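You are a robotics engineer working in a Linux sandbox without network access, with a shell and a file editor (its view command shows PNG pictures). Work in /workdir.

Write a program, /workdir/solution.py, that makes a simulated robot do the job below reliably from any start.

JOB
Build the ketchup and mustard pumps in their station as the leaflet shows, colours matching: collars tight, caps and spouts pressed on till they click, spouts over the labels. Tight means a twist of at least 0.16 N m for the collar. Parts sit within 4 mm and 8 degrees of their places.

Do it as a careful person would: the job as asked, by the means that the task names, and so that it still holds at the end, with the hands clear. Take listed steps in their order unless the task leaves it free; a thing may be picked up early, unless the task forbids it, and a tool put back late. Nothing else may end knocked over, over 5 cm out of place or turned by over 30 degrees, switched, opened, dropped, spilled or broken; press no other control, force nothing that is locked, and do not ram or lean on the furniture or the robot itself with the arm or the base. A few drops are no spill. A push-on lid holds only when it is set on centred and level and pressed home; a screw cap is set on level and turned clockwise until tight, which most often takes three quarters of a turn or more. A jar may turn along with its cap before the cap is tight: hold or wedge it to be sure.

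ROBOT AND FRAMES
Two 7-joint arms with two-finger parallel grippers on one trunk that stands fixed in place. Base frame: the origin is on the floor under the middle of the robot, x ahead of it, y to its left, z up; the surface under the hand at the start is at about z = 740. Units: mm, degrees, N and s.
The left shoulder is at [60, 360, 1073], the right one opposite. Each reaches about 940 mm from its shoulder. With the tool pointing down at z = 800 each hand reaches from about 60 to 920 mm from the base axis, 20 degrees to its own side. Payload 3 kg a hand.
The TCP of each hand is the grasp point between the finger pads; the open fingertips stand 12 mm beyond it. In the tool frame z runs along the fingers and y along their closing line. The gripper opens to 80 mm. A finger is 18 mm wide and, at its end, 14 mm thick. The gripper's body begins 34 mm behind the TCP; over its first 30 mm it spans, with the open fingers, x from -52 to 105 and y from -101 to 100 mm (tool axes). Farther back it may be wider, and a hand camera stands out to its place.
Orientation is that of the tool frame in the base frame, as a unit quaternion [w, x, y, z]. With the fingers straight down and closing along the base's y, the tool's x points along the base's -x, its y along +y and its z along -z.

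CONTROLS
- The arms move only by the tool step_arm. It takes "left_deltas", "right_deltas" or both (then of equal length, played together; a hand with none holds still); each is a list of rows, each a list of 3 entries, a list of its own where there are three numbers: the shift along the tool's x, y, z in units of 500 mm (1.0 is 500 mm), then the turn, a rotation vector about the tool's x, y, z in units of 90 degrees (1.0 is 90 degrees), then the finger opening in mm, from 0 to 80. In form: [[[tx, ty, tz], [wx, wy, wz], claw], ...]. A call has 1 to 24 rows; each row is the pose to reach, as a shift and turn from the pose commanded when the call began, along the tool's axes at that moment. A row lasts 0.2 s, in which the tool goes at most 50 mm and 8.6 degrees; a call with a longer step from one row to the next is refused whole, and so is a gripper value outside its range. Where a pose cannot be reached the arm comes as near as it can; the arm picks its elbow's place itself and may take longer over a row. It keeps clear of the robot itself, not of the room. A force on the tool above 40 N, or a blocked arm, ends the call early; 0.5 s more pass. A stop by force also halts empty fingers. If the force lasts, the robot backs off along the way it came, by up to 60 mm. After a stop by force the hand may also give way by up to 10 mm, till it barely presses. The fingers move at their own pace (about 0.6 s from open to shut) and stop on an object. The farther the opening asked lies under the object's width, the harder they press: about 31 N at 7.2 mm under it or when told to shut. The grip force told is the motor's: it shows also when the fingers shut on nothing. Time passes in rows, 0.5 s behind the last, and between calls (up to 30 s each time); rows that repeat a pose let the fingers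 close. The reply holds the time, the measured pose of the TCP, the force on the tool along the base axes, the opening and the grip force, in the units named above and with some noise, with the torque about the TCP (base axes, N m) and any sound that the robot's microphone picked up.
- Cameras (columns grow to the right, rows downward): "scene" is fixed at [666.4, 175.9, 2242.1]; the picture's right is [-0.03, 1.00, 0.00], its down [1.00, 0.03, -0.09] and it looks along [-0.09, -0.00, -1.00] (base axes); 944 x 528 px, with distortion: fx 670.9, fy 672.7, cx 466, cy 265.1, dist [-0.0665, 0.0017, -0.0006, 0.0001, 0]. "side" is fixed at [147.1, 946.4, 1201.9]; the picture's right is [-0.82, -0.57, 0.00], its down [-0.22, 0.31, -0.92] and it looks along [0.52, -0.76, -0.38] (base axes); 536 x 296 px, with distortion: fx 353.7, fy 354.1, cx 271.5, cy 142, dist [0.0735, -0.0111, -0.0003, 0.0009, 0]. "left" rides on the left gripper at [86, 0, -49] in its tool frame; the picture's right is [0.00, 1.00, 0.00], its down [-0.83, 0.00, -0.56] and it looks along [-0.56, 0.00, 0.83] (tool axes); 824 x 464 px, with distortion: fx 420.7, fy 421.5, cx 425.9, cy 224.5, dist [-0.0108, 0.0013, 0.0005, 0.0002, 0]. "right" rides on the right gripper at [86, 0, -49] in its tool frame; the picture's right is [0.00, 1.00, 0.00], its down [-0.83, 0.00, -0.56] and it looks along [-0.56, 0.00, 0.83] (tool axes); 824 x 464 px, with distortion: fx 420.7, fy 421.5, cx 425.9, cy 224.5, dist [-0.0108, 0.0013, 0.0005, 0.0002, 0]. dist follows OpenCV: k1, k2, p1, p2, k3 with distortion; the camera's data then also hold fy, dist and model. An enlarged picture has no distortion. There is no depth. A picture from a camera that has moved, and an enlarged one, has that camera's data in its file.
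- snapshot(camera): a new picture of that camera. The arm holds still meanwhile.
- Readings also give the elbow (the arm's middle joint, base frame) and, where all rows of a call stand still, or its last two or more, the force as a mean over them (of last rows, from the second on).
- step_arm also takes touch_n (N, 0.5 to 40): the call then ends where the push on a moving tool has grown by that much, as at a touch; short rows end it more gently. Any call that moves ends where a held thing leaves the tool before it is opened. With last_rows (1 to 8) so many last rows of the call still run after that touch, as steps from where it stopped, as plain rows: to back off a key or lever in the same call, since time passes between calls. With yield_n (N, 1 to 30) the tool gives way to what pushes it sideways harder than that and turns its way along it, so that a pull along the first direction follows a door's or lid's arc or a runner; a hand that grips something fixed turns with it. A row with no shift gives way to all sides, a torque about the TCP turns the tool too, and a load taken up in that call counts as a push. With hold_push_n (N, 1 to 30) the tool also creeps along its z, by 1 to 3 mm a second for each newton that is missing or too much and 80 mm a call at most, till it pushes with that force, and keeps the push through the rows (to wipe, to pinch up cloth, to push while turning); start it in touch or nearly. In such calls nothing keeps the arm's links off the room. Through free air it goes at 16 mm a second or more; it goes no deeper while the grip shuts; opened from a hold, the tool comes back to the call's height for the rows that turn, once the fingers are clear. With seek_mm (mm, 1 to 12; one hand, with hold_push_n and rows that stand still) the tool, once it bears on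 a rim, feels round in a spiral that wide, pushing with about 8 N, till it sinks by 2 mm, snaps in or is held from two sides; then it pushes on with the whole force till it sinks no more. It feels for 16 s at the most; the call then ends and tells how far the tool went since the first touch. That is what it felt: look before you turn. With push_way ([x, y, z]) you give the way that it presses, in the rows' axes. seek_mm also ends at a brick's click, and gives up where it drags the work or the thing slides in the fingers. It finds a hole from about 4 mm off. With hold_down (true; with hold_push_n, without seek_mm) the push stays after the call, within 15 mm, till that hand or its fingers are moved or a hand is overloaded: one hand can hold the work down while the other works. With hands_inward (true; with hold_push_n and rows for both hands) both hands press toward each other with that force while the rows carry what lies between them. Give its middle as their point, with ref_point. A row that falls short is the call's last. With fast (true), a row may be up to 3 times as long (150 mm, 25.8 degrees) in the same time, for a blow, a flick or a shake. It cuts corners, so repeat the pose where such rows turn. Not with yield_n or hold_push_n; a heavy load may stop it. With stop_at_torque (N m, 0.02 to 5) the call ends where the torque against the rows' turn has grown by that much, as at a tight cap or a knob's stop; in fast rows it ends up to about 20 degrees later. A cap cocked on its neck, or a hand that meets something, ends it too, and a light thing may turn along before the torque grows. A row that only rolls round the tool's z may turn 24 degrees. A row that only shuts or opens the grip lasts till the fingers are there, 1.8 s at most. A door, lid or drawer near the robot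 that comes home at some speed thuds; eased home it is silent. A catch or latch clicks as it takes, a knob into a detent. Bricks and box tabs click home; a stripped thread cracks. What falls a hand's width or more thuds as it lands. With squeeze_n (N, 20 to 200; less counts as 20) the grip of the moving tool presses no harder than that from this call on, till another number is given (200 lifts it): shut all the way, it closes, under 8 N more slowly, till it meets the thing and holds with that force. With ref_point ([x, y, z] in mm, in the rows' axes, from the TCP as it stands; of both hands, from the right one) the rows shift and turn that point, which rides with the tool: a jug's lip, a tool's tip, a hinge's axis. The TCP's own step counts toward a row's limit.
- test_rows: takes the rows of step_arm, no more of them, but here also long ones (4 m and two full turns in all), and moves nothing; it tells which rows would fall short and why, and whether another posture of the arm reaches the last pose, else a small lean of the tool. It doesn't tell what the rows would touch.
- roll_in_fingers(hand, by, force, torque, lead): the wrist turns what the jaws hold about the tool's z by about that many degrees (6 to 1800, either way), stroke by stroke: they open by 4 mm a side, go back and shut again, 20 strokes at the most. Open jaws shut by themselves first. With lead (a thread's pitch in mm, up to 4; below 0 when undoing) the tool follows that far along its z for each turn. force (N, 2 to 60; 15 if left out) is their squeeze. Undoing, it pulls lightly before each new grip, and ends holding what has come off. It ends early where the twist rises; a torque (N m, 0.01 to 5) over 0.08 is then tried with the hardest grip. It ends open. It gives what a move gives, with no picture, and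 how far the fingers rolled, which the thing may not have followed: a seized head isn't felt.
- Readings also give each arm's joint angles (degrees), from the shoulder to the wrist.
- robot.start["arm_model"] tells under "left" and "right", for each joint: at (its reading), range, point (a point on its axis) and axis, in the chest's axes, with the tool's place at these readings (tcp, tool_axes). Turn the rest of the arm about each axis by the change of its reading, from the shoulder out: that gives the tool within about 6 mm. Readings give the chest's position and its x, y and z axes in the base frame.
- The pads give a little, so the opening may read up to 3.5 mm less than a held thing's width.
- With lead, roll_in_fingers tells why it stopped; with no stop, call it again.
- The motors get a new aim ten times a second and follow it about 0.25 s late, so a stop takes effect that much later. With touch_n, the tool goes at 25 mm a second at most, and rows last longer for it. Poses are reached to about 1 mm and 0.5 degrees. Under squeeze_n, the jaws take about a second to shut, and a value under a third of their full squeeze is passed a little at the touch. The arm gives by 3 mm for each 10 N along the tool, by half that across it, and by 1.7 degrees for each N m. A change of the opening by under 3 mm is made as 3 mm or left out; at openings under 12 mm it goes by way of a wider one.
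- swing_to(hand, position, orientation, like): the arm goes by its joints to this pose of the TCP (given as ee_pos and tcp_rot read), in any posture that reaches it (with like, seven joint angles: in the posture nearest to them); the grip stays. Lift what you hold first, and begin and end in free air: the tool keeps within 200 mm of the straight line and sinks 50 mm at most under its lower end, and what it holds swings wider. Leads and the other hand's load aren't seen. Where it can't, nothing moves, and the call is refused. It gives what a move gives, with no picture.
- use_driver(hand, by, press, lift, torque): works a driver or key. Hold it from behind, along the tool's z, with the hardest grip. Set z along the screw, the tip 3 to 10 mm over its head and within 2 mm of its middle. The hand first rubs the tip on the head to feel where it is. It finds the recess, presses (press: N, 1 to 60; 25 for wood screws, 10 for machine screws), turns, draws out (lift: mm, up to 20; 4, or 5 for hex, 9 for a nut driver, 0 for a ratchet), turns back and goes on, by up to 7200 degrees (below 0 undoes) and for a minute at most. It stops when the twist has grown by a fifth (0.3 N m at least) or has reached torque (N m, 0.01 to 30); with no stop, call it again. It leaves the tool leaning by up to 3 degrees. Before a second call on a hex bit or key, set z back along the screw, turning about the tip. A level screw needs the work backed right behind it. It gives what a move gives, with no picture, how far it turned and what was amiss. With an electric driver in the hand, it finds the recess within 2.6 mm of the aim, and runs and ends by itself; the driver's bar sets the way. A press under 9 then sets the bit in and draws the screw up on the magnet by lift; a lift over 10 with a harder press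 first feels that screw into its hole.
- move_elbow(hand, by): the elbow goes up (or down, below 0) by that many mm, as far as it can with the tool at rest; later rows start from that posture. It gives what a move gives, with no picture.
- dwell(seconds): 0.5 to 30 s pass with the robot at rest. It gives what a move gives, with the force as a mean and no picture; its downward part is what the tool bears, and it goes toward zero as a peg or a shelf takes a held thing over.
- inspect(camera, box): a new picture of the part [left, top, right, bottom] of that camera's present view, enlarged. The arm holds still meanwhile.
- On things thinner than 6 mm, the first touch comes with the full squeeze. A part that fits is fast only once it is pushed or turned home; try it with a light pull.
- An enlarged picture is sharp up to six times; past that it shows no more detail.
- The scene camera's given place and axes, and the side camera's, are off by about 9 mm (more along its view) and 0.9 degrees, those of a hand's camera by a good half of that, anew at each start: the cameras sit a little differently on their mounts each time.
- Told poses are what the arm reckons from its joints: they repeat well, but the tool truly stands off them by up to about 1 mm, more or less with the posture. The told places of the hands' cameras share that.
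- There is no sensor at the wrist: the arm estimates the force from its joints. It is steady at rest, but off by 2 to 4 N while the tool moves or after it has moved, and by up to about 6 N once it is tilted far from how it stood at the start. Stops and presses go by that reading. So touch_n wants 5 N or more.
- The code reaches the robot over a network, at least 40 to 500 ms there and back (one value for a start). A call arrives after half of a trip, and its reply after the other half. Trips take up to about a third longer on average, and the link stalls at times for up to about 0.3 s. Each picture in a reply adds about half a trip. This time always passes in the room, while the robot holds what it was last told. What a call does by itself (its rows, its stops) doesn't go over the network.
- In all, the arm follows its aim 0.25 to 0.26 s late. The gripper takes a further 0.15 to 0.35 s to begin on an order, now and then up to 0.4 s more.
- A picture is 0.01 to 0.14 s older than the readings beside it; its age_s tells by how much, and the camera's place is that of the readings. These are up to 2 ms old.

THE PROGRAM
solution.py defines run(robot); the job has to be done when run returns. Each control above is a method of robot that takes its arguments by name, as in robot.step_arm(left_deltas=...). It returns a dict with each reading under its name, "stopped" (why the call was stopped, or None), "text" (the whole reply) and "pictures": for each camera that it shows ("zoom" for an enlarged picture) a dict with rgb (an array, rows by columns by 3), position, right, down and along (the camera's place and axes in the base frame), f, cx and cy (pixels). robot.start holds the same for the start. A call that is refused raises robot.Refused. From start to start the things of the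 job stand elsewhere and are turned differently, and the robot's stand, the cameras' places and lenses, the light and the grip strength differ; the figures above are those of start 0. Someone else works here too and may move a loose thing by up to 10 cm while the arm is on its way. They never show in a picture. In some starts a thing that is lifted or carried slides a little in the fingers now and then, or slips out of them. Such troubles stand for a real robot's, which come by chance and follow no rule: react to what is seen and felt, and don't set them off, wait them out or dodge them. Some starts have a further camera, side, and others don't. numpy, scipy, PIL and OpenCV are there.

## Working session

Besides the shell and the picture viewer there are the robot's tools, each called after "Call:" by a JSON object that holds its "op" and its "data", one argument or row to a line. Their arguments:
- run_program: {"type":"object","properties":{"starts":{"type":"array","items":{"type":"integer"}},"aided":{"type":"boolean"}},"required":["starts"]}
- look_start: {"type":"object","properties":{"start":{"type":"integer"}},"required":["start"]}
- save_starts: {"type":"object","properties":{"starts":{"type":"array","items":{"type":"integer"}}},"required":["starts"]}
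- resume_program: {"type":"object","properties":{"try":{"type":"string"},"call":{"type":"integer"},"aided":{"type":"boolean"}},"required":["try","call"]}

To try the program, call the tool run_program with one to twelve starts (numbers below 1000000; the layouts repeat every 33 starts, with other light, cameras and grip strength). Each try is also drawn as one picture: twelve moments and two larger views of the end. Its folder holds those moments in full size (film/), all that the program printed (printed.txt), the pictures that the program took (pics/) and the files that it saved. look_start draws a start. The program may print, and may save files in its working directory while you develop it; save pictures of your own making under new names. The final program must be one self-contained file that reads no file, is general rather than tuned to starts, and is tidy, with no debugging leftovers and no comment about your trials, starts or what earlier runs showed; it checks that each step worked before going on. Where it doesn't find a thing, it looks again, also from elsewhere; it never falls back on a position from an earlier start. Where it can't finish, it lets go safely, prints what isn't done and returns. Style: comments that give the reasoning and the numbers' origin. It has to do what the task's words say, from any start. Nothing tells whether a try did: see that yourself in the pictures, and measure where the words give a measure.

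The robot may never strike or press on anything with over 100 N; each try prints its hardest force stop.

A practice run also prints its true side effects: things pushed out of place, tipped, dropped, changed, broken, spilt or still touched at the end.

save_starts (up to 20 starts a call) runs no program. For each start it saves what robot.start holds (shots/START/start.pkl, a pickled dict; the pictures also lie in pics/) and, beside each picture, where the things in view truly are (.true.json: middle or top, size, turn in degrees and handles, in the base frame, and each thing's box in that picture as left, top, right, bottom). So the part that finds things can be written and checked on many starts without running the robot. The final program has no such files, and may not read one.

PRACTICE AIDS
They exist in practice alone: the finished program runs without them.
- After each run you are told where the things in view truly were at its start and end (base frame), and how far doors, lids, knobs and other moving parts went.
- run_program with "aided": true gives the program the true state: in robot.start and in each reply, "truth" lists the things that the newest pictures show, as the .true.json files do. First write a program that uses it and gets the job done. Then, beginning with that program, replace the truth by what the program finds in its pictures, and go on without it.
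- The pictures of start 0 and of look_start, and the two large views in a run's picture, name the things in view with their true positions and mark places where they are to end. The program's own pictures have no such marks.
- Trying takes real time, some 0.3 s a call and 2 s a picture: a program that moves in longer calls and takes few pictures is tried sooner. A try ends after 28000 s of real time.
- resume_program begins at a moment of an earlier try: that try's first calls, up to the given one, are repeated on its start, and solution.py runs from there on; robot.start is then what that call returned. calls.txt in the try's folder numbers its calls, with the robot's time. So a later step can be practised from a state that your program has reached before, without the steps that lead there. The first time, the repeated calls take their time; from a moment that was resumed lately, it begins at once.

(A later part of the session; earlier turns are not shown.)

```bash
cd /workdir && ls && wc -l src/*
```

```text
__pycache__
build.py
calib_t.py
chk_hand.py
dev.py
ed.py
exp.py
exp2.py
kin.py
meas.py
mods.py
mont.py
pics
rect.py
rp.py
runs
sf2.py
shapefit.py
shots
show.py
solution.py
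src
start0
sv.py
t1.py
t_cal.py
t_find.py
t_plan.py
t_views.py
t_world.py
tf.sh
tl.py
tmp
   116 src/a_geometry.py
   118 src/b_kinematics.py
   122 src/c_solids.py
    72 src/d_shapes.py
   123 src/e_views.py
   152 src/f_fitting.py
   193 src/g_finding.py
    72 src/h_calibration.py
   235 src/i_arm.py
   193 src/j_cell.py
    42 src/j_steps.py
   274 src/k_planning.py
   211 src/l_handling.py
    78 src/m_screwing.py
    82 src/n_job.py
  2083 total
```

```bash
cd /workdir && cat src/a_geometry.py src/c_solids.py src/d_shapes.py
```

```text
import heapq
import re
from contextlib import suppress
from functools import cached_property, lru_cache
from itertools import cycle, islice, product
from types import SimpleNamespace

import cv2
import numpy as np
from scipy.ndimage import gaussian_filter, map_coordinates
from scipy.optimize import differential_evolution, least_squares, minimize
from scipy.spatial.transform import Rotation

# ----------------------------------------------------------------------------------------------
# Geometry. A pose is a 4 x 4 matrix in mm; angles are degrees unless a name says otherwise.
# ----------------------------------------------------------------------------------------------

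X, Y, Z = np.eye(3)


def unit(v):
    v = np.asarray(v, float)
    return v / np.maximum(np.linalg.norm(v, axis=-1, keepdims=True), 1e-12)


def pose(rotation=np.eye(3), position=(0, 0, 0)):
    T = np.zeros(np.broadcast_shapes(np.shape(rotation)[:-2], np.shape(position)[:-1]) + (4, 4))
    T[..., :3, :3], T[..., :3, 3], T[..., 3, 3] = rotation, position, 1
    return T


def shift(*offset):
    return pose(position=offset if len(offset) == 3 else offset[0])


def spin(axis, radians):
    """Rotation matrices about one unit axis (Rodrigues' formula)."""
    K = np.array([[0, -axis[2], axis[1]], [axis[2], 0, -axis[0]], [-axis[1], axis[0], 0]])
    radians = np.asarray(radians, float)[..., None, None]
    return np.eye(3) + np.sin(radians) * K + (1 - np.cos(radians)) * (K @ K)


def turn(axis, degrees, about=(0, 0, 0)):
    R = spin(unit(axis), np.radians(degrees))
    return pose(R, about - R @ about)


def back(T, mm):
    return T @ shift(0, 0, -mm)


def up(T, mm):
    return shift(0, 0, mm) @ T


def raised(T, z):
    return up(T, max(0, z - T[2, 3]))


def inverse(T):
    R = np.swapaxes(T[..., :3, :3], -1, -2)
    return pose(R, -(R @ T[..., :3, 3:])[..., 0])


def apply(T, points):
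    return np.asarray(points, float) @ T[:3, :3].T + T[:3, 3]


def rotation_vector(T):
    return cv2.Rodrigues(np.ascontiguousarray(T[:3, :3]))[0][:, 0]


def twist(vector, position=(0, 0, 0)):
    """The pose with this rotation vector (radians) and position."""
    return pose(cv2.Rodrigues(np.array(vector, float))[0], position)


def angle_between(a, b):
    return np.degrees(np.arccos(np.clip(np.sum(unit(a) * unit(b), -1), -1, 1)))


def apart(A, B):
    """Distance and angle between two poses."""
    return np.linalg.norm(A[:3, 3] - B[:3, 3]), np.degrees(np.linalg.norm(rotation_vector(inverse(A) @ B)))


def between(A, B, step_mm, step_degrees):
    """Evenly spaced poses on the straight way from A (left out) to B."""
    distance, angle = apart(A, B)
    count = int(max(1, np.ceil(distance / step_mm), np.ceil(angle / step_degrees)))
    D = inverse(A) @ B
    return [A @ twist(rotation_vector(D) * k / count, D[:3, 3] * k / count) for k in range(1, count + 1)]


def aligned(T, direction):
    """T turned about its origin, by the shortest way, until its z axis has that direction."""
    axis = np.cross(T[:3, 2], direction)
    axis = axis if np.linalg.norm(axis) > 1e-9 else T[:3, 0]
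    return turn(axis, angle_between(T[:3, 2], direction), T[:3, 3]) @ T


def heading(vector):
    return np.degrees(np.arctan2(vector[1], vector[0]))


def wrap(degrees):
    return (degrees + 180) % 360 - 180


# Fingers down, closing along the base's y, the camera on the robot's side.
DOWN = pose(np.diag([-1.0, 1.0, -1.0]))


def leaning(position, azimuth, lean):
    """Tool pose whose wrist leans towards that azimuth; a positive lean raises the camera's side."""
    return shift(position) @ turn(Z, azimuth) @ turn(Y, lean) @ DOWN
# ----------------------------------------------------------------------------------------------
# Solids. Every shape is a few convex pieces; a piece is a stack of rings of corner points.
# ----------------------------------------------------------------------------------------------


def circle(centre, axis, radius, count=32):
    axis = unit(axis)
    u = unit(np.cross(Y if abs(axis[0]) > 0.9 else X, axis))
    return centre + radius * spin(axis, np.arange(count) * 2 * np.pi / count) @ u


def lathe(*profile, at=(0, 0)):
    """A round piece along z, from pairs of height and radius."""
    return np.array([circle(np.array([*at, z]), Z, radius) for z, radius in profile])


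def slab(*profile):
    """A four-sided piece along z, from triples of height, x range and y range."""
    return np.array([[[x[0], y[0], z], [x[1], y[0], z], [x[1], y[1], z], [x[0], y[1], z]] for z, x, y in profile], float)


def box(x, y, z):
    return slab((z[0], x, y), (z[1], x, y))


def pipe(path, radius):
    """The pieces of a tube along a line of points."""
    path = np.array(path, float)
    ways = unit(np.diff(path, axis=0))
    rings = [circle(p, way, radius, 16) for p, way in zip(path, [ways[0], *(ways[:-1] + ways[1:]), ways[-1]])]
    return [np.array(pair) for pair in zip(rings, rings[1:])]


def bounding_planes(piece):
    """Sixteen planes round the piece and one at each end, as rows of normal and offset."""
    axis = unit(np.cross(piece[0, 1] - piece[0, 0], piece[0, 2] - piece[0, 1]))
    axis = axis * np.sign(axis @ (piece[-1].mean(0) - piece[0].mean(0)))
    outward = spin(axis, np.arange(16) * np.pi / 8) @ unit(piece[0, 1] - piece[0, 0])
    first, last = (piece[0] @ outward.T).max(0), (piece[-1] @ outward.T).max(0)
    length = axis @ (piece[-1].mean(0) - piece[0].mean(0))
    taper = (last - first) / length * (len(piece) == 2)
    normals = np.vstack([unit(outward - taper[:, None] * axis), axis, -axis])
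    return np.c_[normals, -(piece.reshape(-1, 3) @ normals.T).max(0)]


def evenly(line, spacing):
    """Points along a line of points, no farther apart than the spacing."""
    way = np.r_[0, np.cumsum(np.linalg.norm(np.diff(line, axis=0), axis=1))]
    steps = np.linspace(0, way[-1], int(np.ceil(way[-1] / spacing)) + 1)
    return np.stack([np.interp(steps, way, column) for column in line.T], 1)


class Solid:
    def __init__(self, *pieces, planes=None, shades=""):
        self.pieces, self.shades = pieces, np.broadcast_to(shades, len(pieces))
        self.planes = np.array([bounding_planes(p) for p in pieces]).reshape(-1, 18, 4) if planes is None else planes
        self.low = np.array([p.min((0, 1)) for p in pieces]).reshape(-1, 3)
        self.high = np.array([p.max((0, 1)) for p in pieces]).reshape(-1, 3)

    def at(self, T, shade=None):
        return Solid(*(apply(T, p) for p in self.pieces), planes=self.planes @ inverse(T), shades=shade or self.shades)

    def __add__(self, other):
        return Solid(*self.pieces, *other.pieces, planes=np.r_[self.planes, other.planes], shades=np.r_[self.shades, other.shades])

    def only(self, chosen):
        return Solid(*(self.pieces[k] for k in np.flatnonzero(chosen)), planes=self.planes[chosen])

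    def skin(self, spacing):
        """Points all over the surface."""
        points = []
        for piece in self.pieces:
            ends = piece[[0, -1]].mean(1, keepdims=True) + 0 * piece[:1]
            rings = np.concatenate([ends[:1], piece, ends[1:]])
            for a, b in zip(rings, rings[1:]):
                for t in np.linspace(0, 1, int(np.linalg.norm(b - a, axis=1).max() / spacing) + 2):
                    ring = a + t * (b - a)
                    edges = zip(ring, np.roll(ring, 1, 0)) if len(ring) == 4 else [[*ring, ring[0]]]
                    points += [evenly(np.array(edge), spacing) for edge in edges]
        points = np.vstack(points)
        # Where points crowd, the outermost one of each small cell is enough.
        points = points[np.argsort(-np.linalg.norm(points - points.mean(0), axis=1))]
        return points[np.unique(np.round(points / (0.7 * spacing)), axis=0, return_index=True)[1]]

    def near(self, low, high):
        return self.planes[(self.low < high).all(1) & (self.high > low).all(1)]

    def distances(self, points, reach=12):
        """How far each point lies outside the solid (below 0: inside), up to `reach`."""
        planes = self.near(points.min(0) - reach, points.max(0) + reach)
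        if not len(planes):
            return np.full(len(points), float(reach))
        return np.minimum((planes[..., :3] @ points.T + planes[..., 3:]).max(1).min(0), reach)

    def hides(self, eye, points, slack=0.0):
        """Whether the line of sight to each point passes through a piece that is grown by `slack`."""
        planes = self.near(np.minimum(points.min(0), eye) - slack, np.maximum(points.max(0), eye) + slack)
        start = (planes[..., :3] @ eye + planes[..., 3] - slack)[..., None]
        rate = planes[..., :3] @ (points - eye).T + 1e-9
        crossing = -start / rate
        enters, leaves = np.where(rate < 0, crossing, 0).max(1), np.where(rate > 0, crossing, 1).min(1)
        return (np.maximum(enters, 0) < np.minimum(leaves, 1)).any(0)


@lru_cache(64)
def fingers(opening):
    """The task gives the fingertips; behind the pads the pictures show the fingers flaring outward."""
    inner = opening / 2
    tip = box((-9, 9), (inner, inner + 14), (-7, 12))
    root = slab((-35, (-11, 11), (inner, inner + 27)), (-22, (-11, 11), (inner, inner + 27)))
    flare = slab((-22, (-11, 11), (inner, inner + 26)), (-7, (-9.5, 9.5), (inner, inner + 15)))
    return Solid(*(piece * [1, side, 1] for piece in (tip, root, flare) for side in (1, -1)))


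# The hand behind the fingers, as the other hand's camera shows it: palm, plug box, camera, its stalk,
# flange, and the knob and cable beside the flange.
HAND = Solid(slab((-100, (-31, 31), (-102, 102)), (-34, (-19, 19), (-102, 102))),
             box((-53, -20), (-18, 18), (-78, -38)),
             apply(shift(93, 0, -60) @ turn(Y, -34), box((-14, 14), (-14, 14), (-14, 14))),
             *pipe([(25, 0, -92), (90, 0, -62)], 6),
             lathe((-160, 46), (-100, 46)),
             box((-22, 22), (-92, 92), (-138, -100)))
# ----------------------------------------------------------------------------------------------
# The things of the job, as measured in enlarged pictures. A part's z is up when it is built in.
# ----------------------------------------------------------------------------------------------

TABLE = 740
COLOURS = ("red", "yellow")

# The station's origin is the middle of its top; the labels are on its -y side.
STATION_TOP = TABLE + 95
WELLS = {"red": -66, "yellow": 66}
STATION = Solid(box((-132, 132), (-62, -50), (-95, 0)), box((-132, 132), (50, 62), (-95, 0)),
                *(box(x, (-50, 50), (-95, 0)) for x in ((-132, -116), (-16, 16), (116, 132))))
STATION += Solid(*(box((x - 52, x + 52), (-62, -61), (-75, -12)) for x in WELLS.values()), shades=COLOURS)
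# The room that the finished pumps take up.
PUMPS = Solid(box((-122, 122), (-56, 56), (0, 85)))

# The left rack, from the middle of its plate's top; the right one is its mirror image.
RACK_TOP = TABLE + 8
RACK_PLATE = box((-140, 140), (-120, 120), (-8, 0))
RACK_FITTINGS = [box((19, 131), (y - 2.5, y + 2.5), (0, 89)) for y in (-3.5, 101.5)] + [
    lathe((0, radius), (height, radius), at=at) for at, radius, height in
    (((-105, -80), 8.5, 4), ((-45, -80), 8.5, 4), ((25, -75.5), 6.5, 16), ((95, -75.5), 17, 10), ((-45, 69.5), 11, 12))]

# A pump body's origin is the middle of its plate's top. Both necks end 18 mm above it.
AXIS, BARREL, OUTLET, NECK = np.eye(4), shift(0, 17, 0), shift(0, -33, 0), 18


class Kind:
    """A kind of part.

    shown: the solid that shows its shade; steel: the bare steel on a coloured part.
    grips: the round places to grip it by, each as a frame on its axis, width, lowest and highest z.
    spins: the turns about z that change its outline; alike: poses with nearly the same outline, and
    marks: points on necks and holes that tell these apart.
    """

    def __init__(self, name, shown, grips, steel=Solid(), spins=(0,), alike=(), marks=np.zeros((1, 3))):
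        self.name, self.shown, self.steel, self.solid, self.grips = name, shown, steel, shown + steel, grips
        self.spins, self.alike, self.marks = spins, alike, marks
        self.middle, self.skin, self.round = (shown.low[0] + shown.high[0]) / 2, self.solid.skin(8), len(spins) == 1


def rod(radius, low, high, at=(0, 0)):
    return lathe((low, radius), (high, radius), at=at)


def mouth(radius, z, at=(0, 0)):
    return circle(np.array([*at, z]), Z, radius, 6)


BODY = Kind("body",
            Solid(box((-56, 56), (-56, 56), (-4, 0)), slab((-11, (-47, 47), (-47, 47)), (-4, (-49.5, 49.5), (-49.5, 49.5)))),
            [(BARREL, 31, 0, 18), (BARREL, 30, -85, -11)],
            Solid(rod(15.5, 0, NECK, (0, 17)), rod(11.5, 0, NECK, (0, -33)), rod(15, -85, -11, (0, 17)),
                  *pipe([(0, -33, -11), (0, -33, -62), (0, 3, -77)], 4.5)),
            spins=(0, 22, 45, 67),
            alike=[turn(Z, spin) @ turn(X, flip, (0, 0, -2)) for spin in (0, 90, 180, 270) for flip in (0, 180)][1:],
            marks=np.vstack([mouth(12, NECK, (0, 17)), mouth(9.5, NECK, (0, -33)), mouth(8, -50, (0, 17)), mouth(8, -80, (0, 17))]))
BALL = Kind("ball", Solid(lathe(*((7 * np.sin(a), 7 * np.cos(a)) for a in np.radians(np.arange(-80, 81, 20))))), [(AXIS, 14, -2.5, 2.5)])
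SPRING = Kind("spring", Solid(rod(10.75, -35, 35)), [(AXIS, 21.5, -33, 33)])
PLUNGER = Kind("plunger", Solid(rod(5, 13.5, 75), rod(11.75, 0, 13.5)), [(AXIS, 10, 14, 74), (AXIS, 23.5, 1, 13)])
COLLAR = Kind("collar", Solid(rod(21, 0, 18)), [(AXIS, 42, 0, 18)], alike=[turn(X, 180, (0, 0, 9))], marks=mouth(2, 18.3))
CAP = Kind("cap", Solid(lathe((0, 18), (18.5, 18), (20.3, 13), (21.5, 7), (22, 1))), [(AXIS, 36, 0, 18)],
           alike=[turn(X, 180, (0, 0, 10))], marks=mouth(2, -0.3))
SPOUT = Kind("spout",
             Solid(lathe((0, 15), (19.5, 15), (25.5, 8.5)),
                   *pipe([(0, 0, 25), (0, 0, 38), (0, -2.5, 43), (0, -8, 45.3), (0, -53, 43.3), (0, -58.5, 40), (0, -62.4, 31)], 5)),
             [(AXIS, 30, 0, 19.5), (shift(0, -8, 45.3) @ turn(X, 92.5), 10, 0, 45)], spins=range(0, 360, 30))

# The leaflet's stand, from the middle of its foot: a tent whose front leans back by 27 degrees. Its fine
# print looks like a spring's coils.
LEAFLET = Solid(slab((0, (-98, 98), (-212, 212)), (285, (45, 60), (-212, 212))), shades="steel")
```

```bash
cd /workdir && cat src/e_views.py src/f_fitting.py
```

```text
# ----------------------------------------------------------------------------------------------
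# Pictures. Only the hand cameras are used: they come close, and they can be calibrated.
# ----------------------------------------------------------------------------------------------

CAMERA = shift(86, 0, -49) @ pose(np.array([[0, 1, 0], [-0.829, 0, -0.559], [-0.559, 0, 0.829]]).T)


def ramp(values, low, high):
    return np.clip((values - low) / (high - low), 0, 1)


class View:
    def __init__(self, picture, arm, hands):
        self.K = np.array([[picture["f"], 0, picture["cx"]], [0, picture.get("fy", picture["f"]), picture["cy"]], [0, 0, 1]])
        rgb = np.ascontiguousarray(picture["rgb"])
        self.size = rgb.shape[1::-1]
        maps = cv2.initUndistortRectifyMap(self.K, np.array(picture.get("dist", np.zeros(5))), None, self.K, self.size, cv2.CV_32FC1)
        self.rgb = cv2.remap(rgb, *maps, cv2.INTER_CUBIC, borderMode=cv2.BORDER_REPLICATE)
        self.arm, self.posture, self.told_tool, self.hands, self.shades = arm, arm.posture, arm.told, hands, {}
        told = pose(np.array([picture[axis] for axis in ("right", "down", "along")]).T, picture["position"])
        self.on_mount = inverse(arm.told @ CAMERA) @ told
        self.place()

    def place(self):
        """Sets the camera's pose by the arm's calibration."""
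        self.tool = self.arm.chain.drift(self.posture, self.arm.offsets) @ self.told_tool
        self.pose = self.tool @ self.arm.camera @ self.on_mount
        self.eye, self.P = self.pose[:3, 3], self.K @ inverse(self.pose)[:3]

    def project(self, points):
        """Pixels and depths."""
        p = points @ self.P[:, :3].T + self.P[:, 3]
        return p[..., :2] / np.maximum(p[..., 2:], 1), p[..., 2]

    def covers(self, pixels, border=3):
        return ((pixels > border) & (pixels < np.array(self.size) - 1 - border)).all(-1)

    def rays(self, pixels):
        """Directions through the pixels, per mm of depth."""
        return np.concatenate([pixels, np.ones_like(pixels[..., :1])], -1) @ (self.pose[:3, :3] @ np.linalg.inv(self.K)).T

    def blank(self, image, solid, rim):
        """A copy of the image with 0 where the solid shows, and that many pixels round it."""
        mask = np.zeros_like(image)
        for piece in solid.pieces:
            pixels, depths = self.project(piece.reshape(-1, 3))
            if depths.min() > 1:
                cv2.fillConvexPoly(mask, cv2.convexHull(pixels.astype(np.int32)), 1)
        return image * (cv2.dilate(mask, np.ones((2 * rim + 1,) * 2)) == 0)

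    def shade(self, name, place):
        """How surely each pixel shows red, yellow, the table's blue, dark, an edge, or steel near that place (1 to 255)."""
        per_mm = np.clip(round(2 * self.K[0, 0] / np.linalg.norm(place - self.eye)) / 2, 1, 6) if name == "steel" else 0
        if (name, per_mm) not in self.shades:
            r, g, b = cv2.split(cv2.GaussianBlur(self.rgb.astype(np.float32), (0, 0), 0.8))
            # Ratios hold in any light; the 12 grey levels quiet the grain in dark places.
            bright = np.maximum(np.maximum(r, g), b) + 12
            if name == "red":
                sure = ramp((r - np.maximum(g, b) - 0.9 * np.maximum(g - b, 0)) / bright, 0.04, 0.38)
            elif name == "yellow":
                sure = ramp((np.minimum(r, g) - b - 0.9 * np.maximum(r - g, 0)) / bright, 0.05, 0.27)
            elif name == "blue":
                sure = ramp((b - r) / bright, 0.0, 0.2)
            elif name == "dark":
                sure = ramp(-bright, -160, -20)
            elif name == "edge":
                slope = np.hypot(cv2.Sobel(g, -1, 1, 0), cv2.Sobel(g, -1, 0, 1)) / 8
                sure = ramp(slope / (cv2.blur(g, (7, 7)) + 30), 0.012, 0.05)
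            else:
                # Steel is a patch of fine glints, above the grain. Closing fills the gaps between a
                # spring's coils; opening then wipes out the thin lines that other things' edges leave.
                fine = np.abs(r - cv2.GaussianBlur(r, (0, 0), max(1.2, 0.6 * per_mm))) / (cv2.blur(r, (9, 9)) + 30)
                sure = ramp(fine - 3 * np.median(fine), 0.005, 0.025)
                for operation, mm in (cv2.MORPH_CLOSE, 5), (cv2.MORPH_OPEN, 7):
                    sure = cv2.morphologyEx(sure, operation, cv2.getStructuringElement(cv2.MORPH_ELLIPSE, (int(mm * per_mm) | 1,) * 2))
            self.shades[name, per_mm] = (1 + 254 * sure).astype(np.uint8)
        return self.shades[name, per_mm]


def lookup(image, pixels):
    return cv2.remap(image, pixels.astype(np.float32), None, cv2.INTER_LINEAR, borderMode=cv2.BORDER_REPLICATE).astype(np.float32)


class Grid:
    """Cells in a box over the table."""

    def __init__(self, low, high, cell):
        self.low, self.cell = np.array(low, float), cell
        self.shape = tuple(((np.array(high) - low) // cell).astype(int) + 1)

    def places(self, cells):
        return self.low[:np.shape(cells)[-1]] + self.cell * np.asarray(cells)

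    def cells(self, places):
        return np.round((places - self.low[:np.shape(places)[-1]]) / self.cell).astype(np.int32)

    def layer(self, view, image, z, known):
        """The image as thrown on the level z; 0 where the view doesn't reach or something known is in the way."""
        H = view.P @ [[0, self.cell, self.low[0]], [self.cell, 0, self.low[1]], [0, 0, z], [0, 0, 1]]
        layer = cv2.warpPerspective(image, H, self.shape[1::-1], flags=cv2.INTER_NEAREST | cv2.WARP_INVERSE_MAP)
        layer[H[2, 0] * np.arange(self.shape[1]) + H[2, 1] * np.arange(self.shape[0])[:, None] < -H[2, 2]] = 0
        for piece in (view.hands + known).pieces:
            corners = piece.reshape(-1, 3) - view.eye
            level = z - view.eye[2]
            if corners[:, 2].max() > level + 1:
                shadow = view.eye[:2] + corners[:, :2] * level / np.clip(corners[:, 2:], level, -5)
                cv2.fillConvexPoly(layer, cv2.convexHull(self.cells(shadow)[:, ::-1].copy()), 0)
        return layer

    def vote(self, views, shade, known=Solid()):
        """The shade's mean (0 to 1) in each cell over the views that see it; half of that if one view alone does.

        A known thing of the same shade tells nothing about the cells in front of it.
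        """
        total, count = np.zeros(self.shape, np.uint16), np.zeros(self.shape, np.uint8)
        for view in views:
            below = view.eye + view.pose[:3, 2] * (view.eye[2] - TABLE) / max(-view.pose[2, 2], 0.5)
            image = view.blank(view.shade(shade, below), known.only(known.shades == shade), 2)
            for k in range(self.shape[2]):
                layer = self.layer(view, image, self.low[2] + k * self.cell, known)
                total[..., k] += layer
                count[..., k] += layer > 0
        return total / (np.float32(255) * np.maximum(count, 2))
# ----------------------------------------------------------------------------------------------
# Fitting a shape to pictures: its outline is drawn onto the border of its shade.
# ----------------------------------------------------------------------------------------------


def outline(view, solid, spacing):
    """Points on the solid's silhouette, and the outward directions there in the picture."""
    points, outward, owners, hulls = [], [], [], []
    for k, piece in enumerate(solid.pieces):
        corners = piece.reshape(-1, 3)
        pixels = view.project(corners)[0]
        ring = cv2.convexHull(pixels.astype(np.float32), returnPoints=False)[:, 0]
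        corners, pixels = corners[np.r_[ring, ring[0]]], pixels[np.r_[ring, ring[0]]]
        normals = unit(np.diff(pixels, axis=0)[:, ::-1] * [1, -1])
        way = np.r_[0, np.cumsum(np.linalg.norm(np.diff(corners, axis=0), axis=1))]
        steps = np.arange(spacing / 2, way[-1], spacing)
        points.append(np.stack([np.interp(steps, way, column) for column in corners.T], 1))
        outward.append(normals[np.searchsorted(way, steps) - 1])
        owners += [k] * len(steps)
        hulls.append((normals, np.sum(normals * pixels[:-1], 1)))
    points, outward = np.vstack(points), np.vstack(outward)
    pixels, depths = view.project(points)
    beside = pixels + outward * (view.K[0, 0] / np.maximum(depths, 1))[:, None]
    covered = [((beside @ normals.T - offsets).max(1) < 0) & (np.array(owners) != k) for k, (normals, offsets) in enumerate(hulls)]
    keep = ~np.any(covered, 0) & view.covers(pixels) & (depths > 20)
    return points[keep], outward[keep]


def borders(view, shade, points, outward, reach):
    """For each point the border of the shade within `reach` mm: a plane through the eye, and how clear it is."""
    pixels, depths = view.project(points)
    per_mm = view.K[0, 0] / depths[:, None]
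    step = np.maximum(reach * per_mm / 10, 0.5)
    offsets = np.arange(-13, 14)
    line = lookup(view.shade(shade, points[0]), pixels[:, None] + (offsets * step)[..., None] * outward[:, None]) / 255
    # A border is a fall of the shade over six steps; of two borders the nearer one counts for more.
    fall = line[:, :-6] - line[:, 6:]
    best = np.argmax(fall * np.exp(-(offsets[3:-3] * step / per_mm / reach) ** 2), 1)[:, None]
    drops = np.take_along_axis(np.maximum(-np.diff(line), 0), best + np.arange(6), 1) + 1e-6
    found = offsets[0] + best + 0.5 + (drops @ np.arange(6) / drops.sum(1))[:, None]
    planes = np.c_[outward, -np.sum(outward * (pixels + found * step * outward), 1)] @ view.P
    return planes / np.linalg.norm(planes[:, :3], axis=1, keepdims=True), ramp(np.take_along_axis(fall, best, 1)[:, 0], 0.15, 0.5)


def leeway(shifts, turns, frame=np.eye(4)):
    """How far a pose may be off, in mm along and degrees about the frame's axes, as weights."""
    weights = np.zeros((6, 6))
    weights[:3, :3] = frame[:3, :3].T / np.broadcast_to(shifts, 3)[:, None]
    weights[3:, 3:] = frame[:3, :3].T / np.radians(np.broadcast_to(turns, 3))[:, None]
    return weights


def fit(kind, shade, T, views, weights, reaches=(8, 5, 3, 2), known=Solid()):
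    """The pose near T that suits the views best, and the share of its outline that the views confirm."""
    first, share, backdrop = T, 0.0, known.only(known.shades == shade)
    spacing = np.ptp(np.r_[kind.shown.low, kind.shown.high], axis=0).max() / 20
    views = [view for view in views if view.covers(view.project(apply(T, kind.middle))[0], -0.2 * view.size[1])]
    for reach in reaches:
        shown, steel, sights = kind.shown.at(T), kind.steel.at(T), []
        for view in views:
            points, outward = outline(view, shown, spacing)
            if len(points):
                # No border shows behind other things, nor in front of those of the same shade.
                clear = ~(view.hands.hides(view.eye, points, 1.5) | known.hides(view.eye, points, -0.5) | steel.hides(view.eye, points, 1)
                          | backdrop.hides(view.eye, 3 * points - 2 * view.eye, 1))
                if clear.sum() > 3:
                    sights.append((view, apply(inverse(T), points[clear]), outward[clear]))
        if not sights:
            return first, 0.0
        own = np.vstack([points for _, points, _ in sights])
        for _ in range(2):
            planes, clarity = map(np.concatenate, zip(*(borders(view, shade, apply(T, points), outward, reach) for view, points, outward in sights)))
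            for _ in range(3):
                points, centre = apply(T, own), apply(T, kind.middle)
                errors = np.sum(planes[:, :3] * points, 1) + planes[:, 3]
                # Neighbouring points err alike, so each is trusted to 1 mm only; strays count less and less.
                trust = np.sqrt(clarity) / (1 + (errors / (0.4 * reach)) ** 2)
                A = np.c_[planes[:, :3], np.cross(points - centre, planes[:, :3])] * trust[:, None]
                gone = np.r_[centre - apply(first, kind.middle), rotation_vector(T @ inverse(first))]
                change = -np.linalg.solve(A.T @ A + weights.T @ weights, A.T @ (trust * errors) + weights.T @ weights @ gone)
                T = shift(centre + change[:3]) @ twist(change[3:]) @ shift(-centre) @ T
        share = np.sum(clarity * ramp(-np.abs(errors), -1.8, -0.8)) / (len(errors) + 10)
    return T, share


def rested(kind, T, doubt):
    """A fitted pose as the part can rest: upright if it leans by no more than the doubt, and not in the table."""
    if angle_between(T[:3, 2], Z * np.sign(T[2, 2])) < doubt:
        T = aligned(T @ shift(kind.middle), Z * np.sign(T[2, 2])) @ shift(-kind.middle)
    # A part that seems to dip in by more than a fit's error hangs over the table's edge.
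    dip = TABLE - apply(T, kind.skin)[:, 2].min()
    return up(T, dip) if 0 < dip < 4 else T


def marks_seen(kind, shade, T, views, known):
    """From 1 if the part's bare marks show as gaps in its shade, to -1 if the shade covers them."""
    marks, shown, values = apply(T, kind.marks), kind.shown.at(T), []
    for view in views:
        pixels = view.project(marks)[0]
        beyond = marks + 150 * unit(marks - view.eye)
        telling = view.covers(pixels) & shown.hides(view.eye, beyond, -1) & ~(shown + view.hands + known).hides(view.eye, marks)
        # Little light gets into a hole.
        usual = np.percentile(lookup(view.rgb, view.project(apply(T, kind.skin))[0][None])[0].max(1), 70)
        lit = ramp(lookup(view.rgb, pixels[None])[0].max(1) / (usual + 1), 0.35, 0.6)
        values.append((1 - lit * lookup(view.shade(shade, marks[0]), pixels[None])[0] / 127)[telling])
    return np.concatenate(values).sum() / (sum(map(len, values)) + len(marks))


def roundness(views, centres, known):
    """How sharp a border runs round a ball at each of these places, which lie close together.

    A polished ball has no shade of its own. On a rack its outline shows; on the table, the line on which it
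    mirrors the horizon. Soft shadows change as much just outside such a line as across it.
    """
    scores, middle = [np.zeros(len(centres))], centres.mean(0)
    for view in views:
        sight = unit(view.eye - middle)
        for line in circle(np.zeros(3), sight, 7), 7 * unit(sight + circle(np.zeros(3), Z, 1)):
            clear = in_sight(view, middle + line, known)
            if clear.sum() > 20:
                step = max(0.6, np.linalg.norm(middle - view.eye) / view.K[0, 0]) * unit(line - line.mean(0))
                inner, outer, far = (lookup(view.rgb, view.project(centres[:, None] + (line + k * step)[clear])[0]) for k in (-1, 1, 3))
                contrast = np.abs(inner - outer).sum(-1) - np.abs(outer - far).sum(-1)
                scores.append(np.clip(contrast / (outer.sum(-1) + 60) / 0.15, -0.3, 1).mean(1))
    return np.sum(scores, 0) / max(len(scores) - 1, 2)


def in_sight(view, points, known):
    return view.covers(view.project(points)[0], 12) & ~view.hands.hides(view.eye, points, 2) & ~known.hides(view.eye, points, -1)


def glints(views, centre, known):
    """For each view that has the place in sight, how surely a lamp glints there: a white spot that is brighter
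    than all on a ring of 3.5 mm round it. Edges, corners and tubes have none."""
    found = []
    for view in views:
        if in_sight(view, centre[None] + 4 * Z, known)[0]:
            ring = circle(np.zeros(3), centre - view.eye, 1)
            spots = centre + np.mgrid[-4.5:4.6:0.5, -4.5:4.6:0.5].reshape(2, -1).T @ ring[[0, 8]]
            white = lookup(view.rgb, view.project(spots[:, None] + np.vstack([np.zeros(3), 3.5 * ring]))[0]).min(-1)
            found.append(ramp(np.max((white[:, 0] - white[:, 1:].max(1)) / (white[:, 0] + 20)), 0.02, 0.15))
    return found


def fit_ball(centre, views, known, reach):
    """The best place for a ball on the same level, and a score of its roundness and glints: 0.5 to 0.8 for a ball."""
    for span in reach, reach / 6:
        centres = centre + np.mgrid[-1:1:17j, -1:1:17j, 0:1].reshape(3, -1).T * span
        scores = roundness(views, centres, known)
        centre = centres[np.argmax(scores)]
    seen = glints(views, centre, known)
    return shift(centre), np.sqrt(max(scores.max(), 0) * sum(seen) / (len(seen) + 1))
```

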